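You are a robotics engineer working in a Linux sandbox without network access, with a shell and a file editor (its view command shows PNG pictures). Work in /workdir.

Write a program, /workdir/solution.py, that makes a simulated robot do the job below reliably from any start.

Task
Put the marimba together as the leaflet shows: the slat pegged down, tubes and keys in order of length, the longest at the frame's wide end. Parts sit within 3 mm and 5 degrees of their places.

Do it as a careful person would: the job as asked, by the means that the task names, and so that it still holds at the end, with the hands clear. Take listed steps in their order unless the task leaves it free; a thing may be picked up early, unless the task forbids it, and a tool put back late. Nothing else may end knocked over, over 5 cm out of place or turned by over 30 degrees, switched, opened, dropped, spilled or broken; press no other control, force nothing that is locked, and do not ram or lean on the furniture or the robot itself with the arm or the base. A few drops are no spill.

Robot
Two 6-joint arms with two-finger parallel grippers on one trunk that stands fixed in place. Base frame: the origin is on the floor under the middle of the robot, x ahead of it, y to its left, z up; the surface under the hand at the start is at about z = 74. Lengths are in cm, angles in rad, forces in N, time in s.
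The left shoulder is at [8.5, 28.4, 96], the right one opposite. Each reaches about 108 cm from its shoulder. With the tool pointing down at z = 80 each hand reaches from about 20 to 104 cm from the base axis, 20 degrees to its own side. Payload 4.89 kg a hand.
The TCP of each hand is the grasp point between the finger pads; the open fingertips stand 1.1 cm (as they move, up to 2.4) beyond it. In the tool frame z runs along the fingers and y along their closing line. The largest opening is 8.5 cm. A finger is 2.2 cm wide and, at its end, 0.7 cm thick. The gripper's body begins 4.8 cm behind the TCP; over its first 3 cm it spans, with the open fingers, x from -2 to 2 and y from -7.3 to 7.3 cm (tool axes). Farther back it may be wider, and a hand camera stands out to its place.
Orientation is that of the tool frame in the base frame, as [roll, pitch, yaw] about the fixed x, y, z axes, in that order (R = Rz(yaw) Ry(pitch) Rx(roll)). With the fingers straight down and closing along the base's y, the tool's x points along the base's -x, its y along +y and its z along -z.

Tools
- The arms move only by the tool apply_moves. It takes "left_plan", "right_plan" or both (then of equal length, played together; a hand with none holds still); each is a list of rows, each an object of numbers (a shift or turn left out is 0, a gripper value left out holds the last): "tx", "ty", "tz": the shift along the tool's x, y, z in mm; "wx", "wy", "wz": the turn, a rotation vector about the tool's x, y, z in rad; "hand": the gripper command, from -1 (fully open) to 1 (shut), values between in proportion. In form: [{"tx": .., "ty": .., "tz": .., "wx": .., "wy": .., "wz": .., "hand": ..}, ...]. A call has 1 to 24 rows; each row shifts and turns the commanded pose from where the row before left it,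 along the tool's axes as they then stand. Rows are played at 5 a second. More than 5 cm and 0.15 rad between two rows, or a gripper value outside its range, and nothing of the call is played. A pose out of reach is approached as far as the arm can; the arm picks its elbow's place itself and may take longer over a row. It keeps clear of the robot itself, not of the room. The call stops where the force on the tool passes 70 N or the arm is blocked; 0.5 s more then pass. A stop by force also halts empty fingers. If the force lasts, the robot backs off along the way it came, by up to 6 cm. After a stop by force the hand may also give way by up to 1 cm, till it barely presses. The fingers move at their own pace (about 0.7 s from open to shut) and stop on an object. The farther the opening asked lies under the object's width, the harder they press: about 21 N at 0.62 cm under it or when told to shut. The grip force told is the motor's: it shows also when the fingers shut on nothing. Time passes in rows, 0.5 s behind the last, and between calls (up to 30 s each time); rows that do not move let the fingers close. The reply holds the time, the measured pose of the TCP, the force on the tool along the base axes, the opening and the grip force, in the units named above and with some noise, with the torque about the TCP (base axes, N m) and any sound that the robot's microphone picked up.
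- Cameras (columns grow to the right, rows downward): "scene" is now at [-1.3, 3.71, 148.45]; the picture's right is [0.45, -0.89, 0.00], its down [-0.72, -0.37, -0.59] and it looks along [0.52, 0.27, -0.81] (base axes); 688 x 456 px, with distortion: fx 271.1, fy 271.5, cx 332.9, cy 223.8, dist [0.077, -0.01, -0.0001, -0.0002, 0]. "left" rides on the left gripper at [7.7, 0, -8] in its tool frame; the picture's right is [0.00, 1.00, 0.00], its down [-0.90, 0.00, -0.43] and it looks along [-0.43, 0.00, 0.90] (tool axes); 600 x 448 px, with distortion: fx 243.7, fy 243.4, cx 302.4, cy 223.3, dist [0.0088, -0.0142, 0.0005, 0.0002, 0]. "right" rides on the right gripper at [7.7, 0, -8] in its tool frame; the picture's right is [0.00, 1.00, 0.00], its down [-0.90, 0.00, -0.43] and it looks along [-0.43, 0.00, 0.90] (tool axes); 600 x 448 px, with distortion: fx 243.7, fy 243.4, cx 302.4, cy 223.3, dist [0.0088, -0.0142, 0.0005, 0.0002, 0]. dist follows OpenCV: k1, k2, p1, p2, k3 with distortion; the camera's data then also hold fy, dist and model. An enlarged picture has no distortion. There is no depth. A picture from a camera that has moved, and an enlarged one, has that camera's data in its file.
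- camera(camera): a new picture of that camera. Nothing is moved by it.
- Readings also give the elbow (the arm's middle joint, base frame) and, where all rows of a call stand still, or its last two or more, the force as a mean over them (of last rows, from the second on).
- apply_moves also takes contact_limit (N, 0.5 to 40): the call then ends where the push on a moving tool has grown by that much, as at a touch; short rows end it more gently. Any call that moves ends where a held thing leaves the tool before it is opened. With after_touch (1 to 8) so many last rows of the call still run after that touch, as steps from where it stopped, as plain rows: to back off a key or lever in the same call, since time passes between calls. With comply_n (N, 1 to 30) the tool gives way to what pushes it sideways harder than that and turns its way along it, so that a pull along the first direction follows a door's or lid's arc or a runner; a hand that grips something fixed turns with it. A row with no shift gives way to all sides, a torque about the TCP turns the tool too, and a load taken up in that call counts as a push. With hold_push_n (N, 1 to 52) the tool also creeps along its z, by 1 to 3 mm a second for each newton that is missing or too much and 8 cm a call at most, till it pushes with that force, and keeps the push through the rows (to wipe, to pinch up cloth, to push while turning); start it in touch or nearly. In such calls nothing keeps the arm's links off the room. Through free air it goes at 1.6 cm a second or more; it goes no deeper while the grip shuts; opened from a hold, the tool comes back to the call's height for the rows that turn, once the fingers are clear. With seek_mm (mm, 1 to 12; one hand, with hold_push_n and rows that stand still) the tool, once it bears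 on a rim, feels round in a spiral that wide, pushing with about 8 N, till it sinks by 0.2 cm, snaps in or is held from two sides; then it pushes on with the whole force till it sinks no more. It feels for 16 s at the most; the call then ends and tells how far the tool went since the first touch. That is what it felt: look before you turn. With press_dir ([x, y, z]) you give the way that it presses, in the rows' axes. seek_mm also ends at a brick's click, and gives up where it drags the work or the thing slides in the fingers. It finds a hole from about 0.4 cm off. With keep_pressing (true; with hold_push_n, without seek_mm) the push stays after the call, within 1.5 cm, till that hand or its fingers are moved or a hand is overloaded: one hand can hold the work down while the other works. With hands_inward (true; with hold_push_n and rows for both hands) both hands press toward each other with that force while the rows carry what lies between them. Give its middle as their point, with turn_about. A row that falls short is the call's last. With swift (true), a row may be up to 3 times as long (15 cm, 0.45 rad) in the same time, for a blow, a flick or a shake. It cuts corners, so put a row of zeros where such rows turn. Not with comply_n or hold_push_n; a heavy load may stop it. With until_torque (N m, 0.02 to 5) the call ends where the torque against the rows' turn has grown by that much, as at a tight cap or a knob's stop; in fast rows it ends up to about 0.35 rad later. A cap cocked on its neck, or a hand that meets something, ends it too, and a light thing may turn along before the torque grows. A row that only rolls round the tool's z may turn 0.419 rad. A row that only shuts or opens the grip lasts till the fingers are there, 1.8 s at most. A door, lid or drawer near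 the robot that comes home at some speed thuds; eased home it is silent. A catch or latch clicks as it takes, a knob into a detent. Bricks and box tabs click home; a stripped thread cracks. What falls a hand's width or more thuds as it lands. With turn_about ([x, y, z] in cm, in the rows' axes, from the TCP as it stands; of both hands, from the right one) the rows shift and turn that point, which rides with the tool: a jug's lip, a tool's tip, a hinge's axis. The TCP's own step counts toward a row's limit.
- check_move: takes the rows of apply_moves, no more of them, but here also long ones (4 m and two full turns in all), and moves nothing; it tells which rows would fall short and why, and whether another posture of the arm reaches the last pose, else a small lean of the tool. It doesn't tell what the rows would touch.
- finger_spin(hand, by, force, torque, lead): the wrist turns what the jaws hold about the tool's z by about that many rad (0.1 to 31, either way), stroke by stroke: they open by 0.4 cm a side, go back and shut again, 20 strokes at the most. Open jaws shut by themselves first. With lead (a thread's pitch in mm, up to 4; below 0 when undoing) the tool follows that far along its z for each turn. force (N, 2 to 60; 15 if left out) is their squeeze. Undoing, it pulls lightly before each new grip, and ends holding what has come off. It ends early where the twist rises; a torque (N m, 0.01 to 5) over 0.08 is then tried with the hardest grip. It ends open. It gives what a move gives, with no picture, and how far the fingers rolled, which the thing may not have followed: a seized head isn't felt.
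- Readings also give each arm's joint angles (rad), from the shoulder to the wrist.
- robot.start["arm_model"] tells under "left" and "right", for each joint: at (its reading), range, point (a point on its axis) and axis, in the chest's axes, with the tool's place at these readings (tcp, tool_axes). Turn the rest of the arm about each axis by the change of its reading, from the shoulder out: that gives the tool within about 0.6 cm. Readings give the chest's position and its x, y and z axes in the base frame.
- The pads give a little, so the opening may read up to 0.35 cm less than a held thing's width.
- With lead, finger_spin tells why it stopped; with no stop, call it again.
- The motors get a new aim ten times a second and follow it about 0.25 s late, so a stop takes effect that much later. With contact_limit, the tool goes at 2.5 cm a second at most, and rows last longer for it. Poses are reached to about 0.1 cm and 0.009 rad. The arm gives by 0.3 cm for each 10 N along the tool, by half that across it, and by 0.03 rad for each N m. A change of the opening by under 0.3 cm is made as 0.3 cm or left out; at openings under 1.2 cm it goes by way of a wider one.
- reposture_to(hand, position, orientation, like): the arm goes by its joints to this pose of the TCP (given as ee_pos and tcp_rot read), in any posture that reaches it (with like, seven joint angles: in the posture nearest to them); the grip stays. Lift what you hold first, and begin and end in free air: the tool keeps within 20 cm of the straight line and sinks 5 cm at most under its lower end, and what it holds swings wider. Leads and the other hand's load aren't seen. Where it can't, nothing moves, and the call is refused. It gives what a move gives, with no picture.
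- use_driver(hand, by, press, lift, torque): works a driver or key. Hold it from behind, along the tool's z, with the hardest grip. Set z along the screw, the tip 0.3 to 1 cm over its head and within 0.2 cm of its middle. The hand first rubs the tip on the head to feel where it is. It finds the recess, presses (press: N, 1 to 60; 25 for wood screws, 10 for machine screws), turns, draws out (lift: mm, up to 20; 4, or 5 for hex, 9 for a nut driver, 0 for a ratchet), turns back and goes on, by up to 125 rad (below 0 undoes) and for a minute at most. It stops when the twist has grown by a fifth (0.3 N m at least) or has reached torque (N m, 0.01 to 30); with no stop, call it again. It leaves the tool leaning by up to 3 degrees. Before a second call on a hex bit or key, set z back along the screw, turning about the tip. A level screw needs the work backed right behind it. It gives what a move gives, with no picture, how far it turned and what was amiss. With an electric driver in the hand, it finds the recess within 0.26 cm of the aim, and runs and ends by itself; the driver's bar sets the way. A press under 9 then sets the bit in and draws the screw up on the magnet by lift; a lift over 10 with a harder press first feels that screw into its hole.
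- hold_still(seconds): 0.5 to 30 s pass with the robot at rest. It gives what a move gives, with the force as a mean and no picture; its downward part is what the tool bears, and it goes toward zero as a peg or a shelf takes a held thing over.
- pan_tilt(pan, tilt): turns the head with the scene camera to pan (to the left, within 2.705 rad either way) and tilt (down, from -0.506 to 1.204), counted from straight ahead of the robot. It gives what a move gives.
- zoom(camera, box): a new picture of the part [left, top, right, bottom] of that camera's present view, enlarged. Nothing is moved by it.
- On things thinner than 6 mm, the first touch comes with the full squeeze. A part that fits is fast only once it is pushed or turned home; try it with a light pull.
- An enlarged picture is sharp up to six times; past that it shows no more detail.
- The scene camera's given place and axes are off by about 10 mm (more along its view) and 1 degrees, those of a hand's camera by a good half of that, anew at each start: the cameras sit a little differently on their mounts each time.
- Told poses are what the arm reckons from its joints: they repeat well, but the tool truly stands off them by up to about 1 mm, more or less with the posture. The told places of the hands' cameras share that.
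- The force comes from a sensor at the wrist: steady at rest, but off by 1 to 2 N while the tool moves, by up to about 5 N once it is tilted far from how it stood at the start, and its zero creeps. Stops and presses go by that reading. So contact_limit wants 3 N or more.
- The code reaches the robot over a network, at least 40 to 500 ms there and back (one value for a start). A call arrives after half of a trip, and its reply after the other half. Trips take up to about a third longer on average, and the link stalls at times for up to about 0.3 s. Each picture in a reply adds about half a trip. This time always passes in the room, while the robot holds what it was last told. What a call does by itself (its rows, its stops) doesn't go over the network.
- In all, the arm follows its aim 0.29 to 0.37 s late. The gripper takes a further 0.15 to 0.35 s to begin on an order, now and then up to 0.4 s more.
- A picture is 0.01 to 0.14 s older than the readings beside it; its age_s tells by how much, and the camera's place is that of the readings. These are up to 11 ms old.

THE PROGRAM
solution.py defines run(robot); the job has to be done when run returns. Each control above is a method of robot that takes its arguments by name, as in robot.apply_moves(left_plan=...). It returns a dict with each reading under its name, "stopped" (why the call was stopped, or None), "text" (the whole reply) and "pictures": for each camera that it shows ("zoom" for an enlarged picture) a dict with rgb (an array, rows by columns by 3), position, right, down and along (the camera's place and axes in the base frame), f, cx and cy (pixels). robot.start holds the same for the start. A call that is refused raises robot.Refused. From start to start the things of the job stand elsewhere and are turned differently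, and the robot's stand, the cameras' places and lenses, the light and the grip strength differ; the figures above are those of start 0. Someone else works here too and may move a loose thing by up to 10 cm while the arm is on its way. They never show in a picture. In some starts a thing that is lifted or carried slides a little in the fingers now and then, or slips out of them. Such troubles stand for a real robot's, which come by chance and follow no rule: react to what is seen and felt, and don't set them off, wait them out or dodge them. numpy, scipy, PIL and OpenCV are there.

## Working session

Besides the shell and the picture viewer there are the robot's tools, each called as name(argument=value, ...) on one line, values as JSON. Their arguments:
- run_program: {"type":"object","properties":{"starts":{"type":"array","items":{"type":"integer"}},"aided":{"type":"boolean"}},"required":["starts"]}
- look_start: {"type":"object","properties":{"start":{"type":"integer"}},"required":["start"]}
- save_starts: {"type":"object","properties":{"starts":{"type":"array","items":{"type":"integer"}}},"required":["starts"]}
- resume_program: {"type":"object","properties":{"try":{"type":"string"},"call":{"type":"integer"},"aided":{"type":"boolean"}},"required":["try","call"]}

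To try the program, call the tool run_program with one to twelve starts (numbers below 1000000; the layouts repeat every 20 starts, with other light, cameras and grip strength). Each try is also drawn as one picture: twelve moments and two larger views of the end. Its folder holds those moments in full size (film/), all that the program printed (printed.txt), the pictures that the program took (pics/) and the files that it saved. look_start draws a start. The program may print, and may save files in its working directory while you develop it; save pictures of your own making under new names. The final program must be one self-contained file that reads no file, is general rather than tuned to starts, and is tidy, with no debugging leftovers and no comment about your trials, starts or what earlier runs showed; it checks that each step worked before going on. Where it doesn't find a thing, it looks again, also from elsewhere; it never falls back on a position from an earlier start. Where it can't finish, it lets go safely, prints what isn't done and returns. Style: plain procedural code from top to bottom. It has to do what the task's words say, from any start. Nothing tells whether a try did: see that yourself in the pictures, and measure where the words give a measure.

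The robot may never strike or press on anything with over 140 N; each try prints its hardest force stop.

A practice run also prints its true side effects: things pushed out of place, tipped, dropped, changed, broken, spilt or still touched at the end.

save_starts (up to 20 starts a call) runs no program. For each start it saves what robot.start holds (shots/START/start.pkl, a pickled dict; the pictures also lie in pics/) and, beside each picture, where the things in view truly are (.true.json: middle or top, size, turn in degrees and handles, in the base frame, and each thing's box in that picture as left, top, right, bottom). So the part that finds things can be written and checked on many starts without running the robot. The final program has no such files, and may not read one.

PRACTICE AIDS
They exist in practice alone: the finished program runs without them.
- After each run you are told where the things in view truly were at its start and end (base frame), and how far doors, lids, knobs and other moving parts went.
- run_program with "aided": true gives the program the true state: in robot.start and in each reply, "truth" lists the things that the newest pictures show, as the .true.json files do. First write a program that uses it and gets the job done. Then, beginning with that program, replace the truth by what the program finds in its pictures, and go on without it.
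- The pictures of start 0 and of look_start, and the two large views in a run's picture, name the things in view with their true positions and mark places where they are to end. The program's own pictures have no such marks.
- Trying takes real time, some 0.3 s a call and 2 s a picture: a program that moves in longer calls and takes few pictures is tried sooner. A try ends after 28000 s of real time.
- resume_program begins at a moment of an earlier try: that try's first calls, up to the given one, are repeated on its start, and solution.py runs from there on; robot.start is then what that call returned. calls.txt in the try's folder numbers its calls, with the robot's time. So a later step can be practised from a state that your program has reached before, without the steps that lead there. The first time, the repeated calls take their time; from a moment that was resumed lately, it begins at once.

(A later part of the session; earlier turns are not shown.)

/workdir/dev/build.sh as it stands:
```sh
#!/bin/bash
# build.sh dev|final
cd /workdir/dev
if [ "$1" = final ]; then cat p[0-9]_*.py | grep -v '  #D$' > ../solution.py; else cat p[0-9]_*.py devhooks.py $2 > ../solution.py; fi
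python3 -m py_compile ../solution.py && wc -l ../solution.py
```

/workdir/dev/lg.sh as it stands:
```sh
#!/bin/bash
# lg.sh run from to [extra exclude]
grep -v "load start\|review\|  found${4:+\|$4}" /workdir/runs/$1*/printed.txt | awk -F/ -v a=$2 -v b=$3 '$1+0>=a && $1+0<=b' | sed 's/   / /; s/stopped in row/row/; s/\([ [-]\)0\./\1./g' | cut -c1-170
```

```bash
cd /workdir/dev; ./lg.sh 009 0 200 "hover\|  frame\|slat hole" | head -120; grep END ../runs/009_start2/printed.txt; ls ../runs/009_start2/v*.pkl | wc -l; du -sh ../runs
```

```text
31/14 WORLD f0(62.2,16.2) s0(44.7,15.4) t4(42.5,-31.4) t1(44.6,57.8) t3(41.6,40.6) t5(42.2,47.3) t0(44.5,-12.9) t2(52.3,-9.7) t6(45.8,-23.4) b0(54.0,-23.6) p0(55.2,-17.1)
31/14 PLAN slat 0 right 3.41 5.70 [name kind rank seat] [44.88 17.76 76.40 1.50 .00] [2.40 .00 2.40]
39/16 gripped 4.21 [.07 -.02 -.06] [-.30 .00 .30]
42/17 load .95 err[.05 -.17 -.06]
42/17 misfit .14 7.19 .00 [.11 .07 7.17]
46/18 load .92 err[.08 -.11 -.02]
46/18 misfit .10 .76 .00 [-.04 -.06 .72]
51/18 lower .50 .48 [-.20 .20 -.30] None
52/18 lower -.15 .07 [.40 .20 .70] row 7 (right hand):
53/19 load .90 err[.08 -.08 -.06]
53/19 misfit .05 .08 .01 [-.02 .01 .07]
56/20 SEATED slat 0 .97 .07 .07 .00 err[.09 -.13 .03]
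60/21 SEATED slat 0 .95 .06 .08 .00 err[.04 -.04 .05]
60/21 PLAN peg 0 left .14 3.10 [name kind rank seat] [55.22 -17.10 79.38 -1.05 .00] [-.00 .00 5.32]
68/23 gripped 1.60 [-.12 .13 -.14] [.10 -.30 .20]
71/24 load .95 err[.01 -.07 .11]
71/24 misfit .02 8.44 .02 [.05 .04 8.44]
78/25 load .95 err[.05 -.02 .15]
78/25 misfit .08 3.18 .01 [-.02 .05 3.18]
81/25 lower 1.95 1.90 [.20 -.10 .10] None
83/25 lower -.10 .04 [-.30 .00 .40] row 19 (left hand):
86/26 SEATED peg 0 .95 .06 .08 .00 err[.05 -.09 .22]
86/26 PLAN peg 0 right .37 3.10 [name kind rank seat] [48.23 -30.67 79.29 .26 .03] [-.00 .00 5.32]
95/28 gripped 1.56 [-.14 -.17 .01] [-.50 .30 .80]
98/29 load .94 err[.09 -.15 .00]
98/29 misfit .26 8.60 .00 [-.16 .21 8.60]
102/30 load .95 err[-.00 -.11 .13]
102/30 misfit .05 3.14 .01 [-.03 -.00 3.14]
106/30 lower 1.95 1.87 [-.30 -.10 .50] None
107/30 lower -.10 .03 [.20 -.10 1.30] row 18 (right hand)
110/31 SEATED peg 0 .98 .04 .03 .00 err[-.05 -.13 .13]
113/32 SEATED peg 0 .98 .06 .04 .01 err[.06 -.13 .11]
113/32 SEATED peg 0 .98 .03 .03 .00 err[-.06 -.11 .11]
113/32 PLAN tube 0 left .30 4.50 [name kind rank seat] [44.43 -12.93 86.80 -.79 .00] [-.00 .00 12.80]
121/34 gripped 3.00 [-.11 -.09 .21] [-.10 .20 .00]
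125/35 load .92 err[.02 -.05 -.01]
125/35 misfit .23 16.11 .00 [.00 -.20 16.11]
131/36 load .88 err[.03 .01 -.06]
131/36 misfit .05 10.47 .00 [-.01 .01 10.47]
135/36 lower 9.00 8.94 [-.50 .10 -.20] None
136/36 lower .50 .58 [.10 -.20 -.20] None
137/36 lower -.15 .14 [-.30 -.10 .90] row 8 (left hand): 
140/37 SEATED tube 0 .97 .03 .07 .00 err[-.00 .03 -.05]
140/37 PLAN tube 1 left .35 4.50 [name kind rank seat] [44.64 57.81 85.90 .79 .00] [-.00 .00 11.90]
148/39 gripped 2.92 [.18 -.00 .01] [-.30 .30 .30]
152/40 load .85 err[-.02 -.10 .02]
152/40 misfit .24 15.28 .01 [-.21 .12 15.28]
159/41 load .89 err[.07 -.15 .04]
159/41 misfit .07 9.61 .01 [.03 -.05 9.61]
162/41 lower 8.10 8.15 [-.30 -.20 .20] None
163/41 lower .50 .50 [-.30 .20 -.10] None
164/41 lower -.15 .15 [-.20 .30 .80] row 7 (left hand): 
167/42 SEATED tube 1 .94 .06 .21 .00 err[-.07 -.08 .15]
167/42 PLAN tube 2 left .39 4.50 [name kind rank seat] [52.21 -9.71 85.00 -.52 .00] [-.00 .00 11.00]
175/44 gripped 3.00 [-.03 -.10 .23] [-.60 .50 .10]
178/45 load .92 err[-.01 -.14 .01]
178/45 misfit .09 14.33 .01 [-.07 .07 14.33]
183/46 load .90 err[-.01 -.12 .05]
183/46 misfit .02 8.77 .01 [-.02 .01 8.77]
187/46 lower 7.20 7.16 [-.30 .40 .10] None
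188/46 lower .50 .62 [-.50 .00 -.10] None
189/46 lower -.15 .15 [-.30 -.20 .80] row 7 (left hand): 
192/47 SEATED tube 2 .92 .03 .15 .00 err[-.06 -.13 .05]
192/47 PLAN tube 3 left .46 4.50 [name kind rank seat] [41.58 40.57 84.10 .26 .00] [-.00 .00 10.10]
200/49 gripped 2.92 [.15 -.19 .08] [-.20 .50 .60]
The marimba is put together.
                                                                                                                                                                          
477/107 END sim 1158.80 cpu 68.99
107
583M	../runs
```

```bash
cd /workdir/dev; df -h /workdir | tail -1; ./build.sh dev
```

```text
/dev/vda        252G  2.0G   80G   3% /
1683 ../solution.py
```

run_program(starts=[17,18,13,5], aided=true)

```text
start 17: the program ran to its end; ended at 596 s after 202 calls; force stops 0; side effects: none; picture: runs/010_start17/film.png
truly, at the start (base frame, cm): marimba frame middle [60.4, 15.2, 81.7], turned -86.0 degrees; tube slat middle [44.3, 15.8, 74.4], turned -95.0 degrees; slat peg middle [45.0, -9.4, 76.1], turned 6.0 degrees; slat peg middle [39.6, -29.2, 74.8], turned 89.0 degrees; longest bamboo tube middle [38.1, -10.1, 79.8], turned 91.0 degrees; longest marimba key middle [60.8, 51.2, 74.5], turned 5.0 degrees; second longest bamboo tube middle [38.7, 62.5, 79.3], turned -30.0 degrees; second longest marimba key middle [47.0, 50.8, 74.5], turned 4.0 degrees; third longest bamboo tube middle [49.7, -9.9, 78.9], turned 10.0 degrees; third longest marimba key middle [86.3, 36.6, 74.5], turned 84.0 degrees; middle bamboo tube middle [39.1, 41.2, 78.4], turned -98.0 degrees; middle marimba key middle [62.1, -22.6, 74.5], turned 0.0 degrees; third shortest bamboo tube middle [39.4, -25.2, 78.0], turned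 -120.0 degrees; third shortest marimba key middle [53.4, 48.6, 74.5], turned -8.0 degrees; second shortest bamboo tube middle [40.7, 52.5, 77.5], turned -81.0 degrees; second shortest marimba key middle [74.2, -16.1, 74.5], turned 6.0 degrees
truly, at the end (base frame, cm): marimba frame middle [60.4, 15.2, 81.7], turned -86.0 degrees; tube slat middle [60.4, 15.2, 84.9], turned 94.0 degrees; slat peg middle [45.0, -9.4, 76.1], turned 6.0 degrees; slat peg middle [39.6, -29.2, 74.8], turned 89.0 degrees; longest bamboo tube middle [38.1, -10.1, 79.8], turned 91.0 degrees; third longest bamboo tube middle [49.7, -9.9, 78.9], turned 10.0 degrees; third longest marimba key middle [86.3, 36.6, 74.5], turned 84.0 degrees; middle marimba key middle [62.1, -22.6, 74.5], turned 0.0 degrees; third shortest bamboo tube middle [39.4, -25.2, 78.0], turned -120.0 degrees; second shortest marimba key middle [74.2, -16.1, 74.5], turned 6.0 degrees; shortest bamboo tube middle [45.0, -17.2, 77.1], turned 172.0 degrees; shortest marimba key middle [57.2, -19.9, 74.5], turned 1.0 degrees

start 18: the program ran to its end; ended at 1051 s after 481 calls; force stops 0; side effects: none; picture: runs/010_start18/film.png
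truly, at the start (base frame, cm): marimba frame middle [50.6, 20.9, 81.7], turned -95.0 degrees; tube slat middle [34.8, 20.8, 74.4], turned -89.0 degrees; slat peg middle [44.7, -16.3, 76.3], turned -85.0 degrees; slat peg middle [50.7, -22.3, 76.1], turned 57.0 degrees; longest bamboo tube middle [32.0, -3.8, 79.8], turned 138.0 degrees; longest marimba key middle [57.8, 57.4, 74.5], turned 2.0 degrees; second longest bamboo tube middle [33.5, 62.7, 79.3], turned 150.0 degrees; second longest marimba key middle [44.2, 54.3, 74.5], turned 3.0 degrees; third longest bamboo tube middle [34.6, -10.1, 78.9], turned 113.0 degrees; third longest marimba key middle [69.5, 50.1, 74.5], turned 29.0 degrees; middle bamboo tube middle [34.7, 46.1, 78.4], turned 57.0 degrees; middle marimba key middle [59.9, -16.8, 74.5], turned 9.0 degrees; third shortest bamboo tube middle [32.4, -25.8, 78.0], turned -138.0 degrees; third shortest marimba key middle [51.6, 53.3, 74.5], turned -3.0 degrees; second shortest bamboo tube middle [30.9, 52.7, 77.5], turned -79.0 degrees; second shortest marimba key middle [71.8, -4.0, 74.5], turned -57.0 degrees
truly, at the end (base frame, cm): marimba frame middle [50.5, 20.9, 81.7], turned -95.0 degrees; tube slat middle [50.4, 20.9, 84.9], turned -95.0 degrees; slat peg middle [48.9, 2.6, 84.9], turned -106.0 degrees; slat peg middle [52.0, 39.3, 84.9], turned 119.0 degrees; longest bamboo tube middle [51.6, 35.2, 81.4], turned 85.0 degrees; longest marimba key middle [51.7, 35.2, 88.2], turned -95.0 degrees; second longest bamboo tube middle [51.2, 30.5, 81.8], turned 175.0 degrees; second longest marimba key middle [51.3, 30.5, 88.2], turned -95.0 degrees; third longest bamboo tube middle [50.9, 25.7, 82.3], turned -118.0 degrees; third longest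 marimba key middle [50.9, 25.7, 88.2], turned 86.0 degrees; middle bamboo tube middle [50.3, 20.9, 82.7], turned -38.0 degrees; middle marimba key middle [50.5, 20.9, 88.2], turned 85.0 degrees; third shortest bamboo tube middle [50.0, 16.1, 83.2], turned 157.0 degrees; third shortest marimba key middle [50.1, 16.1, 88.2], turned 85.0 degrees; second shortest bamboo tube middle [49.5, 11.3, 83.6], turned -103.0 degrees; second shortest marimba key middle [49.7, 11.3, 88.2], turned -95.0 degrees

start 13: the program ran to its end; ended at 264 s after 81 calls; force stops 0; side effects: none; picture: runs/010_start13/film.png
truly, at the start (base frame, cm): marimba frame middle [46.6, 28.5, 81.7], turned -79.0 degrees; tube slat middle [26.2, 30.7, 74.4], turned -91.0 degrees; slat peg middle [33.4, -3.6, 76.1], turned -162.0 degrees; slat peg middle [43.2, -17.7, 76.1], turned -82.0 degrees; longest bamboo tube middle [30.2, 2.4, 79.8], turned 136.0 degrees; longest marimba key middle [50.2, 68.1, 74.5], turned -4.0 degrees; second longest bamboo tube middle [34.6, 81.2, 79.3], turned 86.0 degrees; second longest marimba key middle [38.4, 64.1, 74.5], turned -2.0 degrees; third longest bamboo tube middle [37.6, 3.1, 78.9], turned -87.0 degrees; third longest marimba key middle [59.3, 67.8, 74.5], turned 170.0 degrees; middle bamboo tube middle [24.2, 54.0, 78.4], turned 73.0 degrees; middle marimba key middle [51.5, -3.5, 74.5], turned 0.0 degrees; third shortest bamboo tube middle [27.2, -13.0, 78.0], turned 114.0 degrees; third shortest marimba key middle [43.7, 61.8, 74.5], turned 0.0 degrees; second shortest bamboo tube middle [28.5, 71.9, 77.5], turned 58.0 degrees; second shortest marimba key middle [69.2, 2.5, 74.5], turned 73.0 degrees
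truly, at the end (base frame, cm): marimba frame middle [46.6, 28.5, 81.7], turned -79.0 degrees; tube slat middle [26.2, 30.7, 74.4], turned -91.0 degrees; slat peg middle [33.4, -3.6, 76.1], turned -162.0 degrees; slat peg middle [43.2, -17.7, 76.1], turned -82.0 degrees; longest bamboo tube middle [30.2, 2.4, 79.8], turned 136.0 degrees; third longest bamboo tube middle [37.6, 3.1, 78.9], turned -87.0 degrees; middle marimba key middle [51.5, -3.5, 74.5], turned 0.0 degrees; third shortest bamboo tube middle [27.2, -13.0, 78.0], turned 114.0 degrees; second shortest marimba key middle [69.2, 2.5, 74.5], turned 73.0 degrees; shortest bamboo tube middle [27.5, -4.0, 77.1], turned 89.0 degrees; shortest marimba key middle [45.1, -5.8, 74.5], turned -4.0 degrees

start 5: the program ran to its end; ended at 940 s after 411 calls; force stops 0; side effects: marimba tube on the floor; picture: runs/010_start5/film.png
truly, at the start (base frame, cm): marimba frame middle [55.8, 13.1, 81.7], turned -88.0 degrees; tube slat middle [37.0, 14.8, 74.4], turned -103.0 degrees; slat peg middle [44.3, -18.6, 76.3], turned -88.0 degrees; slat peg middle [59.4, -32.5, 76.1], turned 130.0 degrees; longest bamboo tube middle [35.3, -18.2, 79.8], turned 125.0 degrees; longest marimba key middle [54.7, 47.8, 74.5], turned 1.0 degrees; second longest bamboo tube middle [35.4, 58.3, 79.3], turned -22.0 degrees; second longest marimba key middle [42.4, 47.7, 74.5], turned 7.0 degrees; third longest bamboo tube middle [44.2, -12.5, 78.9], turned -94.0 degrees; third longest marimba key middle [74.6, 50.7, 74.5], turned 103.0 degrees; middle bamboo tube middle [35.8, 39.0, 78.4], turned -159.0 degrees; middle marimba key middle [57.3, -18.6, 74.5], turned 11.0 degrees; third shortest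 bamboo tube middle [38.5, -35.0, 78.0], turned -35.0 degrees; third shortest marimba key middle [48.9, 50.0, 74.5], turned -1.0 degrees; second shortest bamboo tube middle [32.5, 51.7, 77.5], turned -93.0 degrees; second shortest marimba key middle [66.1, -21.1, 74.5], turned -180.0 degrees
truly, at the end (base frame, cm): marimba frame middle [55.6, 13.2, 81.7], turned -88.0 degrees; tube slat middle [55.5, 13.0, 84.9], turned -88.0 degrees; slat peg middle [54.9, 31.5, 84.9], turned -32.0 degrees; slat peg middle [56.1, -5.3, 84.9], turned 126.0 degrees; longest bamboo tube middle [54.9, 27.3, 81.4], turned 172.0 degrees; longest marimba key middle [54.7, 47.8, 74.5], turned 1.0 degrees; second longest bamboo tube middle [55.1, 22.6, 81.8], turned -162.0 degrees; second longest marimba key middle [42.4, 47.7, 74.5], turned 7.0 degrees; third longest bamboo tube middle [55.3, 17.7, 82.3], turned -17.0 degrees; third longest marimba key middle [74.6, 50.7, 74.5], turned 103.0 degrees; middle bamboo tube middle [55.5, 13.0, 82.7], turned 127.0 degrees; middle marimba key middle [57.3, -18.6, 74.5], turned 11.0 degrees; third shortest bamboo tube middle [55.6, 8.3, 83.2], turned 31.0 degrees; third shortest marimba key middle [48.9, 50.0, 74.5], turned -1.0 degrees; second shortest bamboo tube middle [55.8, 3.5, 83.6], turned 160.0 degrees; second shortest marimba key middle [66.1, -21.1, 74.5], turned -180.0 degrees
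```

```bash
cd /workdir/dev; echo ---17; ./lg.sh 010_start17 55 300 "hover\|  frame\|slat hole" | head -70; echo ---13; ./lg.sh 010_start13 0 300 "hover\|  frame\|slat hole" | head -40
```

```text
---17
57/19 gripped 4.21 [-.02 .04 -.04] [-.50 .20 1.00]
61/20 load .85 err[.03 .07 -.01]
61/20 misfit .16 7.30 .01 [-.08 -.00 7.20]
66/21 load .86 err[-.00 .10 .04]
66/21 misfit .06 .78 .01 [-.01 -.04 .75]
73/21 lower .50 .49 [-.50 .00 .20] None
74/21 lower -.15 .05 [-.20 -.10 .50] row 8 (right hand):
75/22 load .88 err[-.02 .04 -.03]
75/22 misfit .13 .08 .00 [-.08 -.06 .07]
83/22 lower .50 .57 [.00 -.10 -.10] None
84/22 lower -.15 .05 [-.70 -.40 1.00] row 9 (right hand):
85/23 load .88 err[-.01 .07 -.04]
85/23 misfit .10 .09 .00 [-.02 -.05 .06]
88/24 SEATED slat 0 .93 .10 .06 .00 err[-.02 .08 .04]
92/25 SEATED slat 0 .95 .10 .08 .00 err[-.03 .05 .08]
92/25 PLAN peg 0 left .80 3.10 [name kind rank seat] [44.99 -9.35 79.30 -3.14 .00] [-.00 .00 5.32]
98/27 MOVED [[peg 0]]
102/28 search {'peg'} [44.99 -9.44 33 0] [[]]
102/28 WORLD f0(60.4,15.3) t4(39.4,-25.2) t2(49.7,-9.9) t1(38.7,62.6) t6(45.0,-17.3) t0(38.0,-10.1) b0(50.5,-27.9) p0(39.5,-29.2,LYING) k6(57.1,-19.9) k3(62.0,-22.6) k5(7
102/28 PLAN peg 0 left .81 3.10 [name kind rank seat] [45.01 -9.39 79.32 -3.14 .00] [-.00 .00 5.32]
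109/30 MOVED [[peg 0]]
113/31 search {'peg'} [45.04 -9.43 33 0] [[]]
113/31 WORLD f0(60.4,15.3) t4(39.4,-25.2) t2(49.7,-9.9) t1(38.7,62.6) t6(45.0,-17.3) t0(38.0,-10.1) b0(50.5,-27.9) p0(39.5,-29.2,LYING) k6(57.1,-19.9) k3(62.0,-22.6) k5(7
113/31 PLAN peg 0 left .81 3.10 [name kind rank seat] [45.01 -9.39 79.31 -3.14 .00] [-.00 .00 5.32]
120/33 MOVED [[peg 0]]
124/34 search {'peg'} [45.01 -9.44 33 0] [[]]
124/34 WORLD f0(60.4,15.3) t4(39.4,-25.2) t2(49.7,-9.9) t1(38.7,62.6) t6(45.0,-17.3) t0(38.0,-10.1) b0(50.5,-27.9) p0(39.5,-29.2,LYING) k6(57.1,-19.9) k3(62.0,-22.6) k5(7
124/34 PLAN peg 0 left .82 3.10 [name kind rank seat] [45.00 -9.38 79.32 -3.14 .01] [-.00 .00 5.32]
131/36 MOVED [[peg 0]]
135/37 search {'peg'} [45.03 -9.45 33 0] [[]]
135/37 WORLD f0(60.4,15.3) t4(39.4,-25.2) t2(49.7,-9.9) t1(38.7,62.6) t6(45.0,-17.3) t0(38.0,-10.1) b0(50.5,-27.9) p0(39.5,-29.2,LYING) k6(57.1,-19.9) k3(62.0,-22.6) k5(7
135/37 PLAN peg 0 left .82 3.10 [name kind rank seat] [44.99 -9.38 79.31 -3.14 .01] [-.00 .00 5.32]
142/39 MOVED [[peg 0]]
146/40 search {'peg'} [45.03 -9.44 33 0] [[]]
146/40 WORLD f0(60.4,15.3) t4(39.4,-25.2) t2(49.7,-9.9) t1(38.7,62.6) t6(45.0,-17.3) t0(38.0,-10.1) b0(50.5,-27.9) p0(39.5,-29.2,LYING) k6(57.1,-19.9) k3(62.0,-22.6) k5(7
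146/40 PLAN peg 0 left .81 3.10 [name kind rank seat] [45.00 -9.39 79.32 -3.14 .00] [-.00 .00 5.32]
153/42 MOVED [[peg 0]]
157/43 search {'peg'} [45.00 -9.45 33 0] [[]]
157/43 WORLD f0(60.4,15.3) t4(39.4,-25.2) t2(49.7,-9.9) t1(38.7,62.6) t6(45.0,-17.3) t0(38.0,-10.1) b0(50.5,-27.9) p0(39.5,-29.2,LYING) k6(57.1,-19.9) k3(62.0,-22.6) k5(7
157/43 PLAN peg 0 left .83 3.10 [name kind rank seat] [45.01 -9.37 79.32 3.14 .00] [-.00 .00 5.32]
164/45 MOVED [[peg 0]]
168/46 search {'peg'} [45.02 -9.43 33 0] [[]]
168/46 WORLD f0(60.4,15.3) t4(39.4,-25.2) t2(49.7,-9.8) t1(38.7,62.6) t6(45.0,-17.3) t0(38.0,-10.1) b0(50.5,-27.9) p0(39.5,-29.2,LYING) k6(57.1,-19.9) k3(62.0,-22.6) k5(7
168/46 PLAN peg 0 left .81 3.10 [name kind rank seat] [45.01 -9.38 79.32 3.14 .00] [-.00 .00 5.32]
175/48 MOVED [[peg 0]]
179/49 search {'peg'} [45.03 -9.44 33 0] [[]]
179/49 WORLD f0(60.4,15.3) t4(39.4,-25.2) t2(49.7,-9.9) t1(38.7,62.6) t6(45.0,-17.3) t0(38.0,-10.1) b0(50.5,-27.9) p0(39.5,-29.2,LYING) k6(57.1,-19.9) k3(62.0,-22.6) k5(7
179/49 PLAN peg 0 left .84 3.10 [name kind rank seat] [45.01 -9.38 79.32 3.14 .01] [-.00 .00 5.32]
186/51 MOVED [[peg 0]]
190/52 search {'peg'} [45.02 -9.43 33 0] [[]]
190/52 WORLD f0(60.4,15.3) t4(39.4,-25.2) t2(49.7,-9.9) t1(38.7,62.6) t6(45.0,-17.3) t0(38.0,-10.1) b0(50.5,-27.9) p0(39.5,-29.2,LYING) k6(57.1,-19.9) k3(62.0,-22.6) k5(7
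190/52 PLAN peg 0 left .84 3.10 [name kind rank seat] [45.02 -9.38 79.32 3.14 .00] [-.00 .00 5.32]
197/54 MOVED [[peg 0]]
201/55 search {'peg'} [45.01 -9.43 33 0] [[]]
201/55 WORLD f0(60.4,15.3) t4(39.4,-25.2) t2(49.7,-9.9) t1(38.7,62.6) t6(45.0,-17.3) t0(38.0,-10.1) b0(50.5,-27.9) p0(39.5,-29.1,LYING) k6(57.1,-19.9) k3(62.0,-22.6) k5(7
202/55 END sim 596.20 cpu 63.89
---13
24/10 STOP right the arm fell short [32.85 30.09 96.33 -.10 .00] [32.38 29.68 96.00 -.00 .00] 8.51 [-.10 .00 .10]
31/14 WORLD f0(46.6,28.5) s0(26.2,30.7) t5(28.4,71.9) t1(34.5,81.1) t0(30.2,2.4) t4(27.1,-13.0) t6(27.5,-4.1) t2(37.6,3.1) b0(38.9,-8.5) p0(43.2,-17.8) p0(33.4,-3.6) k0(5
31/14 PLAN slat 0 right 3.63 5.70 [name kind rank seat] [26.21 33.05 76.40 1.56 .00] [2.40 .00 2.40]
32/14 STOP right the arm fell short [28.99 22.77 96.59 1.25 .01] [26.21 33.05 84.40 1.56 .00] 5.73 [.20 -.40 -.20]
32/14 PLAN slat 0 left 7.19 5.70 [name kind rank seat] [26.16 27.92 76.52 -1.58 .15] [2.32 .00 2.90]
38/15 STOP left the arm fell short [26.24 27.98 79.19 -1.58 .15] [26.22 27.98 77.89 -1.58 .15] 5.73 [-.60 -.70 -.10]
38/15 BUMP the arm fell short [26.24 27.98 79.19] [26.22 27.98 76.52]
40/16 PLAN slat 0 right 7.63 5.70 [name kind rank seat] [26.26 33.09 76.40 1.56 .00] [2.40 .00 2.40]
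42/16 STOP right the arm fell short [26.57 22.85 95.98 1.39 .01] [26.26 33.09 84.40 1.56 .00] 5.73 [-.10 -.30 -.10]
42/16 PLAN slat 0 left 11.19 5.70 [name kind rank seat] [26.21 27.96 76.52 -1.58 .15] [2.32 .00 2.90]
48/17 STOP left the arm fell short [26.27 27.91 79.05 -1.58 .15] [26.21 27.96 77.89 -1.58 .15] 5.73 [-.40 -.10 -.40]
48/17 BUMP the arm fell short [26.27 27.91 79.05] [26.21 27.96 76.52]
50/18 PLAN slat 0 right 11.62 5.70 [name kind rank seat] [26.27 33.11 76.40 1.56 .00] [2.40 .00 2.40]
52/18 STOP right the arm fell short [26.81 23.04 95.95 1.39 .00] [26.27 33.11 84.40 1.56 .00] 5.73 [-.10 -.20 -.40]
52/18 PLAN slat 0 left 15.19 5.70 [name kind rank seat] [26.22 27.97 76.52 -1.58 .15] [2.32 .00 2.90]
58/19 STOP left the arm fell short [26.15 27.99 79.34 -1.58 .16] [26.22 27.97 77.89 -1.58 .15] 5.73 [-.10 -.80 -.40]
58/19 BUMP the arm fell short [26.15 27.99 79.34] [26.22 27.97 76.52]
60/20 PLAN slat 0 right 15.62 5.70 [name kind rank seat] [26.27 33.10 76.40 1.56 .00] [2.40 .00 2.40]
62/20 STOP right the arm fell short [26.64 23.03 95.98 1.39 .00] [26.27 33.10 84.40 1.56 .00] 5.73 [-.20 .20 -.10]
62/20 PLAN slat 0 left 19.19 5.70 [name kind rank seat] [26.22 27.97 76.52 -1.58 .15] [2.32 .00 2.90]
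68/21 STOP left the arm fell short [26.23 27.96 79.20 -1.58 .15] [26.22 27.97 77.89 -1.58 .15] 5.73 [-.70 -.40 .20]
68/21 BUMP the arm fell short [26.23 27.96 79.20] [26.22 27.97 76.52]
70/22 PLAN slat 0 right 19.63 5.70 [name kind rank seat] [26.29 33.10 76.40 1.56 .00] [2.40 .00 2.40]
72/22 STOP right the arm fell short [26.58 22.89 95.86 1.39 .01] [26.29 33.10 84.40 1.56 .00] 5.73 [-.20 .10 .00]
72/22 PLAN slat 0 left 23.19 5.70 [name kind rank seat] [26.23 27.97 76.52 -1.58 .15] [2.32 .00 2.90]
78/23 STOP left the arm fell short [26.23 27.96 79.07 -1.58 .15] [26.24 27.96 77.89 -1.58 .15] 5.73 [.20 -1.20 .20]
78/23 BUMP the arm fell short [26.23 27.96 79.07] [26.24 27.96 76.52]
Stopped: the slat does not go into its place
Not done: the slat, the peg at the wide end, the peg at the narrow end, tube 1, tube 2, tube 3, tube 4, tube 5, tube 6, tube 7, key 1, key 2, key 3, key 4, key 5, key 6, 
81/24 END sim 264.00 cpu 38.07
                                                                                                                                                                          
```

```bash
cd /workdir/dev; grep -a "^9[0-9]/" ../runs/010_start17/printed.txt | cut -c1-200 | head -12; cat vw.py; python3 vw.py 010_start17 f 26 27
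```

```text
92/25   frame 0.89 [0.01 -0.01 0.02] err[0.01 0.06 -0.06]
92/25   SEATED slat 0 0.95 0.10 0.08 0.00 err[-0.03 0.05 0.08]
92/25 PLAN peg 0 left 0.80 3.10 [name kind rank seat] [44.99 -9.35 79.30 -3.14 0.00] [-0.00 0.00 5.32]
95/26   review tube 4 0.86 129 [0.08 -0.06 0.00] err[-0.03 0.01 0.00]
95/26   review tube 2 0.92 111 [0.01 -0.10 0.00] err[0.01 0.02 0.00]
95/26   review tube 0 0.88 135 [-0.01 -0.10 0.00] err[-0.07 -0.04 0.00]
95/26   review peg 0 0.93 60 [0.00 -0.09 0.00] err[-0.01 -0.04 0.08]
98/27   review tube 6 0.78 122 [0.03 -0.09 0.00] 
98/27   review tube 0 0.59 50 [-0.09 -0.03 0.00] err[-0.16 -0.07 0.00]
98/27   review peg 0 0.98 73 [0.12 -0.02 0.00] err[0.15 0.02 0.00]
98/27   review peg 0 0.00 0 [0.00 0.00 0.00] err[-0.01 -0.04 0.08]
98/27   review key 6 0.63 68 [0.17 -0.03 0.00] 
# vw.py run n [n ...] : overlays of saved views (state as before the look; +1 suffix 'n+' uses next state)
exec(open('/workdir/dev/off.py').read())
exec(open('/workdir/dev/devhooks.py').read())
def rundir(r): return glob.glob(f'/workdir/runs/{r}*')[0] if '_' not in str(r) else f'/workdir/runs/{r}'
def getv(r,n,keep=False):
    d=pickle.load(open(f'{rundir(r)}/v{n:03d}.pkl','rb'));st=d['state'];p=d['picture'];p['rgb']=cv2.imdecode(p['png'],1)
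    if not keep:
        state.clear();state.update(st);sh=ground_grid(0).shape[:2];state['bare']=np.unpackbits(st['bare'])[:sh[0]*sh[1]].reshape(sh).astype(bool);_D['truth']=d['truth']
    v=make_view(d['hand'],p,st['opening'][d['hand']]);v['rgb']=p['rgb'];return v
if sys.argv[0].endswith('vw.py'):
    ims=[];crop=sys.argv[2]
    for n in sys.argv[3:]:
        v=getv(sys.argv[1],int(n))
        if crop=='c': ims.append(overlay(v,state['things'],3.5,False)[540:1100,800:1320])
        elif crop=='r': ims.append(v['rgb'][:400])
        elif crop=='z': ims.append(overlay(v,[],3.5,False)[540:1100,800:1320])
        else: ims.append(overlay(v,state['things'],1.25,False)[:500])
    save(ims,min(len(ims),3 if crop in 'cz' else 2))
```

View /workdir/pics/a.jpg

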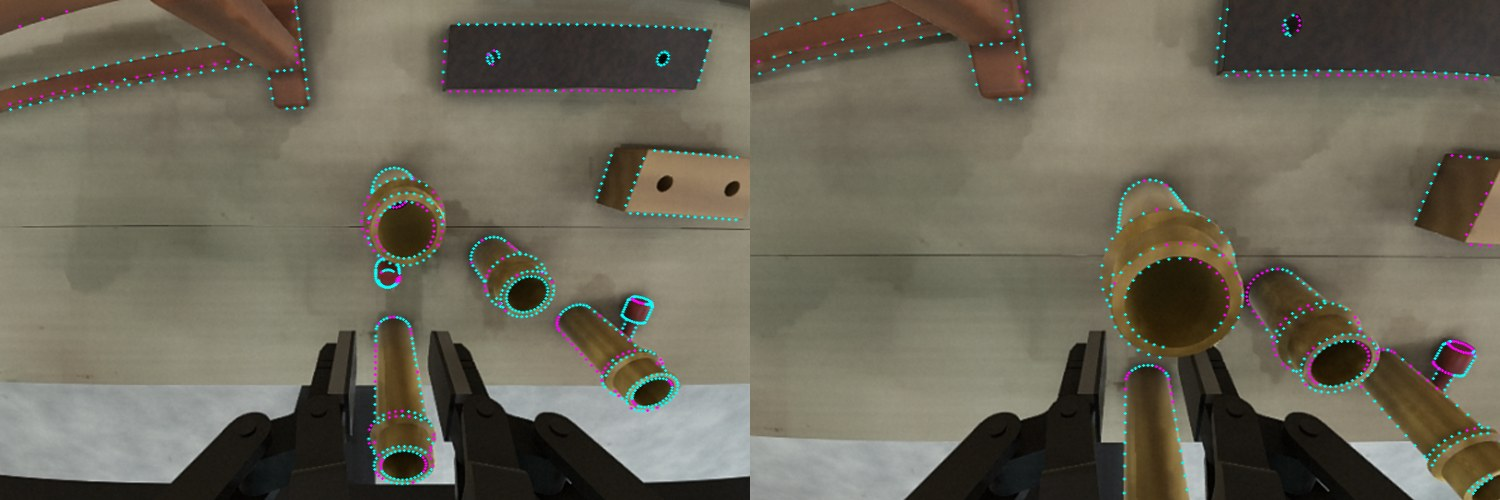

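```bash
cd /workdir/dev; ./lg.sh 010_start5 0 420 "hover\|  frame\|slat hole\|lower\|misfit\|  load\|gripped" | head -40; echo; ./lg.sh 010_start5 280 340 | head -50
```

```text
31/14 WORLD f0(55.7,13.1) s0(37.0,14.8) t4(38.4,-35.1) t3(35.8,38.9) t1(35.3,58.2) t2(44.2,-12.5) t5(32.5,51.7) t0(35.2,-18.2) t6(35.3,-24.1) b0(44.3,-20.8) p0(59.4,-32.6
31/14 PLAN slat 0 right 3.38 5.70 [name kind rank seat] [37.54 17.11 76.40 1.35 .00] [2.40 .00 2.40]
57/20 SEATED slat 0 .99 .02 .07 .00 err[.07 -.02 .03]
61/21 SEATED slat 0 .96 .02 .08 .00 err[.04 -.02 .05]
61/21 PLAN peg 0 left .35 3.10 [name kind rank seat] [44.28 -18.62 79.50 -1.05 .01] [-.00 .00 5.32]
136/34 seek -.14 None
139/35 SEATED peg 0 .96 .05 .10 .00 err[.09 -.03 -.01]
139/35 PLAN peg 0 right .17 3.10 [name kind rank seat] [59.35 -32.56 79.28 -.00 .01] [-.00 .00 5.32]
181/43 SEATED peg 0 .94 .03 .05 .00 err[.01 -.07 .02]
184/44 SEATED peg 0 .99 .04 .04 .00 err[-.05 -.05 .07]
184/44 SEATED peg 0 .98 .04 .03 .00 err[.01 -.09 .07]
184/44 PLAN tube 0 left .31 4.50 [name kind rank seat] [35.24 -18.24 86.80 -1.05 .00] [-.00 .00 12.80]
185/44 STOP left the arm fell short [36.00 -18.73 94.83 -1.02 .01] [35.24 -18.24 94.80 -1.05 .00] 4.52 [.20 .80 .30]
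185/44 PLAN tube 0 right 1.14 4.50 [name kind rank seat] [35.02 -18.30 86.80 .26 .20] [2.32 .00 12.59]
231/52 SEATED tube 0 .87 .14 .21 .01 err[.06 .08 -.38]
231/52 PLAN tube 1 left .35 4.50 [name kind rank seat] [35.35 58.20 85.90 .79 .00] [-.00 .00 11.90]
258/57 SEATED tube 1 .93 .08 .18 .01 err[.07 .03 .15]
258/57 PLAN tube 2 right .38 4.50 [name kind rank seat] [44.19 -12.50 85.00 .26 .00] [-.00 .00 11.00]
285/62 SEATED tube 2 .98 .06 .14 .01 err[.04 .00 -.26]
285/62 PLAN tube 3 left .46 4.50 [name kind rank seat] [35.75 38.91 84.10 .26 .00] [-.00 .00 10.10]
286/62 STOP right the arm fell short [30.14 -60.03 113.02 .01 .01] [30.02 -60.02 112.00 -.00 .00] 3.88 [.30 .20 .30]
311/67 SEATED tube 3 .92 .09 .22 .01 err[-.03 -.01 .19]
311/67 PLAN tube 4 right .63 4.50 [name kind rank seat] [38.43 -35.08 83.20 -.26 .00] [-.00 .00 9.20]
339/72 SEATED tube 4 .94 .05 .03 .01 err[.06 -.02 -.14]
339/72 PLAN tube 5 left 1.48 4.50 [name kind rank seat] [32.53 51.69 82.30 .79 .00] [-.00 .00 8.30]
368/77 SEATED tube 5 .93 .10 .10 .01 err[-.05 -.08 .06]
368/77 PLAN tube 6 left 1.44 4.50 [name kind rank seat] [35.31 -24.11 81.40 -1.05 .00] [-.00 .00 7.40]
378/79 STOP left row 10 (left hand): the held thing left the tool; the commanded pose is now the measured one [37.72 -21.13 98.89 -.80 .00] [55.88 -1.44 98.91 .82 .00] .0
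378/79 EMPTY HAND False
384/80 search {'tube'} [37.85 -21.26 33 0] [[6]]
386/81 search {'tube'} [42.85 -30.26 33 .80] [[6]]
388/82 search {'tube'} [42.85 -12.26 33 -.80] [[6]]
390/83 search {'tube'} [25.85 -21.26 33 0] [[6]]
393/84 search {'tube'} [40.36 58.53 33 0] [[6]]
395/85 search {'tube'} [66.36 58.53 33 0] [[6]]
397/86 search {'tube'} [40.36 34.53 33 0] [[6]]
399/87 search {'tube'} [66.36 34.53 33 0] [[6]]
401/88 search {'tube'} [40.36 10.53 33 0] [[6]]
403/89 search {'tube'} [66.36 10.53 33 0] [[6]]
406/90 search {'tube'} [40.36 -13.47 33 0] [[6]]

280/61 lower 7.20 7.10 [-.20 -.30 .10] None
281/61 lower .50 .52 [.20 -.30 -.40] None
282/61 lower -.15 .14 [.20 .10 .80] row 7 (right hand):
285/62 frame .88 [.02 .01 -.02] err[-.03 -.13 -.09]
285/62 SEATED tube 2 .98 .06 .14 .01 err[.04 .00 -.26]
285/62 PLAN tube 3 left .46 4.50 [name kind rank seat] [35.75 38.91 84.10 .26 .00] [-.00 .00 10.10]
286/62 STOP right the arm fell short [30.14 -60.03 113.02 .01 .01] [30.02 -60.02 112.00 -.00 .00] 3.88 [.30 .20 .30]
294/64 gripped 2.92 [.10 .09 .08] [-.20 .40 .80]
297/65 load .89 err[-.00 -.04 -.04]
297/65 frame .87 [-.04 -.00 .00] err[-.07 -.16 -.07]
297/65 slat hole [-.09 -.07 .05] [.83 131]
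297/65 misfit .15 13.61 .01 [.11 .03 13.61]
302/65 hover 7.80 [.03 .01 .01]
303/66 load .87 err[-.05 -.02 .02]
303/66 frame .79 [-.01 .02 .04] err[-.08 -.13 -.03]
303/66 slat hole [-.09 -.11 .05] [.79 86]
303/66 misfit .14 7.82 .01 [.04 .02 7.82]
305/66 hover 7.80 [.03 .02 .00]
306/66 lower 6.30 6.36 [.20 .60 -.20] None
307/66 lower .50 .47 [.20 .50 .30] None
308/66 lower -.15 .03 [.30 .50 .80] row 8 (left hand): 
311/67 frame .81 [.01 .02 .02] err[-.06 -.11 -.05]
311/67 SEATED tube 3 .92 .09 .22 .01 err[-.03 -.01 .19]
311/67 PLAN tube 4 right .63 4.50 [name kind rank seat] [38.43 -35.08 83.20 -.26 .00] [-.00 .00 9.20]
320/69 gripped 3.00 [-.05 -.02 .08] [-.20 .10 .80]
323/70 load .89 err[.03 -.07 -.02]
323/70 frame .83 [.02 -.03 .02] err[-.03 -.13 -.06]
323/70 slat hole [-.10 -.11 .04] [.91 152]
323/70 misfit .12 12.55 .01 [.15 .08 12.55]
326/70 hover 6.90 [.05 .00 .01]
327/71 load .88 err[-.05 -.08 -.07]
327/71 frame .83 [-.04 .03 -.01] err[-.06 -.11 -.09]
327/71 slat hole [-.10 -.11 .04] [.93 146]
327/71 misfit .20 6.94 .01 [-.03 .06 6.94]
333/71 hover 6.90 [.13 .01 .01]
334/71 lower 5.40 5.37 [.10 -.30 .20] None
335/71 lower .50 .56 [.00 .00 .40] None
336/71 lower -.15 .10 [-.10 -.10 .70] row 9 (right hand):
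339/72 frame .83 [.02 -.03 -.02] err[-.05 -.14 -.09]
339/72 SEATED tube 4 .94 .05 .03 .01 err[.06 -.02 -.14]
339/72 PLAN tube 5 left 1.48 4.50 [name kind rank seat] [32.53 51.69 82.30 .79 .00] [-.00 .00 8.30]
```

```bash
cd /workdir/dev; ./lg.sh 010_start5 61 232 "hover" | cut -c1-110| head -120; ./lg.sh 010_start5 368 380; sed -n 372,381p ../runs/010_start5/calls.txt | cut -c1-300; python3 vw.py 010_start5 r 79 80
```

```text
61/21 frame .89 [-.02 .01 -.02] err[-.05 -.02 -.09]
61/21 SEATED slat 0 .96 .02 .08 .00 err[.04 -.02 .05]
61/21 PLAN peg 0 left .35 3.10 [name kind rank seat] [44.28 -18.62 79.50 -1.05 .01] [-.00 .00 5.32]
69/23 gripped 1.56 [.02 -.23 -.11] [.30 .30 .50]
72/24 load .95 err[-.12 -.01 .26]
72/24 frame .86 [-.01 .02 .02] err[-.05 -.00 -.05]
72/24 slat hole [-.01 .02 .08] [.94 332]
72/24 misfit .10 8.46 .01 [.10 -.04 8.46]
77/25 load .97 err[-.13 -.07 .23]
77/25 frame .88 [.02 -.01 .01] err[-.03 -.01 -.07]
77/25 slat hole [-.01 .01 .08] [.95 283]
77/25 misfit .08 3.25 .01 [-.06 -.07 3.25]
82/25 lower 1.95 2.60 [-.10 .10 .40] row 9 (left hand): 
84/26 load .99 err[-.09 -.09 .10]
84/26 frame .87 [-.03 .01 -.00] err[-.05 .00 -.08]
84/26 slat hole [-.01 .01 .07] [.93 288]
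84/26 misfit .03 3.31 .00 [.02 .01 3.31]
88/26 lower 1.95 2.53 [.30 .50 .10] row 9 (left hand): 
90/27 load .98 err[-.08 .00 .17]
90/27 frame .86 [.01 .01 .01] err[-.04 .01 -.06]
90/27 slat hole [-.00 .01 .07] [.94 289]
90/27 misfit .01 3.27 .01 [.01 -.02 3.27]
93/27 lower 1.95 2.62 [.00 .00 .40] row 9 (left hand): 
95/28 load .99 err[.02 -.06 .05]
95/28 frame .88 [-.00 .01 .02] err[-.05 .02 -.05]
95/28 slat hole [.00 .01 .07] [.96 294]
95/28 misfit .21 3.34 .01 [.20 .00 3.34]
98/28 lower 1.95 2.39 [-.20 .20 -.20] row 11 (left hand):
100/29 load .97 err[-.07 -.03 .11]
100/29 frame .86 [-.02 -.04 -.01] err[-.06 -.00 -.09]
100/29 slat hole [-.03 .01 .09] [.94 287]
100/29 misfit .14 3.38 .01 [-.11 -.01 3.38]
104/29 lower 1.95 2.63 [.00 -.10 .00] row 9 (left hand): 
106/30 load .99 err[-.05 -.07 .08]
106/30 frame .90 [.01 -.01 .00] err[-.06 -.01 -.07]
106/30 slat hole [-.05 .02 .09] [.94 288]
106/30 misfit .15 3.32 .01 [.01 .12 3.32]
110/30 lower 1.95 2.51 [.20 .30 .30] row 10 (left hand):
112/31 load .98 err[-.01 -.07 .10]
112/31 frame .87 [.03 .00 .01] err[-.02 -.01 -.06]
112/31 slat hole [-.06 .02 .09] [.94 290]
112/31 misfit .20 3.33 .00 [-.08 -.17 3.33]
116/31 lower 1.95 2.55 [.20 .30 .30] row 10 (left hand):
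118/32 load .98 err[.05 -.01 .10]
118/32 frame .89 [-.02 .03 .02] err[-.04 .01 -.06]
118/32 slat hole [-.06 .02 .09] [.95 296]
118/32 misfit .25 3.31 .00 [.31 -.04 3.31]
122/32 lower 1.95 2.55 [.90 .30 .50] row 10 (left hand):
125/33 load .93 err[-.02 -.02 .01]
125/33 frame .88 [.00 -.01 -.01] err[-.05 .00 -.08]
125/33 slat hole [-.07 .02 .09] [.93 335]
125/33 misfit .29 8.65 .00 [.35 .04 8.65]
130/34 load .99 err[-.03 -.07 .10]
130/34 frame .89 [.02 -.01 .01] err[-.03 -.01 -.06]
130/34 slat hole [-.07 .02 .09] [.94 288]
130/34 misfit .07 3.21 .01 [.01 .02 3.21]
133/34 lower 1.95 1.97 [.30 .80 .20] None
135/34 lower -.10 1.47 [.30 .50 .60] row 7 (left hand): 
136/34 seek -.14 None
139/35 frame .89 [-.21 .03 .01] err[-.05 -.08 -.06]
139/35 SEATED peg 0 .96 .05 .10 .00 err[.09 -.03 -.01]
139/35 PLAN peg 0 right .17 3.10 [name kind rank seat] [59.35 -32.56 79.28 -.00 .01] [-.00 .00 5.32]
148/37 gripped 1.60 [-.18 -.02 .14] [.10 -.10 .30]
151/38 load .93 err[-.12 -.06 .12]
151/38 frame .90 [-.01 -.02 -.02] err[-.06 -.11 -.09]
151/38 slat hole [-.01 .01 -.00] [.94 323]
151/38 misfit .28 8.53 .01 [-.26 .02 8.53]
156/39 load .96 err[-.12 -.08 .09]
156/39 frame .91 [-.00 .04 -.01] err[-.06 -.08 -.09]
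156/39 slat hole [-.01 .00 .01] [.93 265]
156/39 misfit .07 3.20 .01 [-.05 -.00 3.20]
162/39 lower 1.95 2.48 [-.40 -.30 .30] row 10 (right hand)
164/40 load .96 err[-.06 -.03 .06]
164/40 frame .90 [.00 -.01 -.03] err[-.06 -.09 -.11]
164/40 slat hole [-.01 .00 .02] [.93 267]
164/40 misfit .04 3.29 .00 [.02 .04 3.29]
167/40 lower 1.95 2.48 [-.60 .20 .90] row 10 (right hand)
169/41 load .96 err[-.06 -.05 .06]
169/41 frame .87 [.00 -.00 -.02] err[-.06 -.09 -.10]
169/41 slat hole [-.01 .00 .03] [.91 267]
169/41 misfit .03 3.28 .00 [.01 .02 3.28]
172/41 lower 1.95 2.59 [-.10 .10 .80] row 8 (right hand):
174/42 load .97 err[-.11 -.02 .12]
174/42 frame .90 [.01 .03 -.01] err[-.05 -.06 -.08]
174/42 slat hole [-.01 -.00 .03] [.92 272]
174/42 misfit .16 3.34 .01 [.16 -.06 3.34]
177/42 lower 1.95 1.88 [-.60 -.20 .10] None
178/42 lower -.10 -.01 [-.70 -.50 3.50] None
181/43 frame .93 [-.00 -.02 -.03] err[-.05 -.08 -.10]
181/43 SEATED peg 0 .94 .03 .05 .00 err[.01 -.07 .02]
184/44 frame .91 [.01 -.02 .00] err[-.04 -.10 -.07]
184/44 SEATED peg 0 .99 .04 .04 .00 err[-.05 -.05 .07]
184/44 SEATED peg 0 .98 .04 .03 .00 err[.01 -.09 .07]
184/44 PLAN tube 0 left .31 4.50 [name kind rank seat] [35.24 -18.24 86.80 -1.05 .00] [-.00 .00 12.80]
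185/44 STOP left the arm fell short [36.00 -18.73 94.83 -1.02 .01] [35.24 -18.24 94.80 -1.05 .00] 4.52 [.20 .8
185/44 PLAN tube 0 right 1.14 4.50 [name kind rank seat] [35.02 -18.30 86.80 .26 .20] [2.32 .00 12.59]
195/46 gripped 2.88 [-.23 .09 .08] [-.90 .20 .80]
198/47 load .88 err[.07 -.10 -.04]
198/47 frame .89 [.02 -.02 -.07] err[-.02 -.11 -.15]
198/47 slat hole [-.01 -.01 .08] [.98 151]
198/47 misfit .67 15.75 .02 [-.19 .63 15.75]
204/48 load .93 err[-.02 -.03 -.01]
204/48 frame .87 [-.02 .02 -.08] err[-.03 -.10 -.15]
204/48 slat hole [-.02 -.00 .07] [.96 145]
204/48 misfit .06 10.47 .00 [-.04 .01 10.47]
207/48 lower 9.00 9.34 [-1.40 .10 1.00] row 15 (right hand)
209/49 load .97 err[.04 -.06 -.09]
209/49 frame .89 [.01 -.00 -.08] err[-.03 -.10 -.16]
209/49 slat hole [-.04 -.00 .07] [.95 145]
209/49 misfit .11 10.20 .00 [.02 .08 10.20]
213/49 lower 9.00 9.37 [-1.40 .00 1.00] row 14 (right hand)
215/50 load .95 err[.03 -.08 -.12]
215/50 frame .87 [-.00 .01 -.09] err[-.03 -.10 -.16]
215/50 slat hole [-.03 -.00 .07] [.95 145]
215/50 misfit .12 10.18 .00 [-.01 .09 10.18]
218/50 lower 9.00 9.37 [-1.30 -.10 .30] row 13 (right hand)
220/51 load .97 err[.06 -.05 -.10]
220/51 frame .86 [-.01 .01 -.09] err[-.04 -.09 -.16]
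220/51 slat hole [-.03 .02 .07] [.97 143]
220/51 misfit .15 10.19 .01 [.13 .03 10.19]
368/77 frame .85 [.00 -.00 .01] err[-.07 -.12 -.06]
368/77 SEATED tube 5 .93 .10 .10 .01 err[-.05 -.08 .06]
368/77 PLAN tube 6 left 1.44 4.50 [name kind rank seat] [35.31 -24.11 81.40 -1.05 .00] [-.00 .00 7.40]
376/79 gripped 3.00 [-.18 .24 -.09] [-.20 .00 .80]
378/79 STOP left row 10 (left hand): the held thing left the tool; the commanded pose is now the measured one [37.72 -21.13 98.89 -.80 .00] [55.88 -1.44 98.91 .82 .00] .0
378/79 EMPTY HAND False
372 829.4 s apply_moves
373 829.7 s camera
374 831.4 s apply_moves
375 834.0 s apply_moves
376 836.1 s apply_moves
377 838.2 s apply_moves
378 840.8 s apply_moves
379 843.1 s apply_moves
380 846.0 s apply_moves
381 851.7 s apply_moves
```

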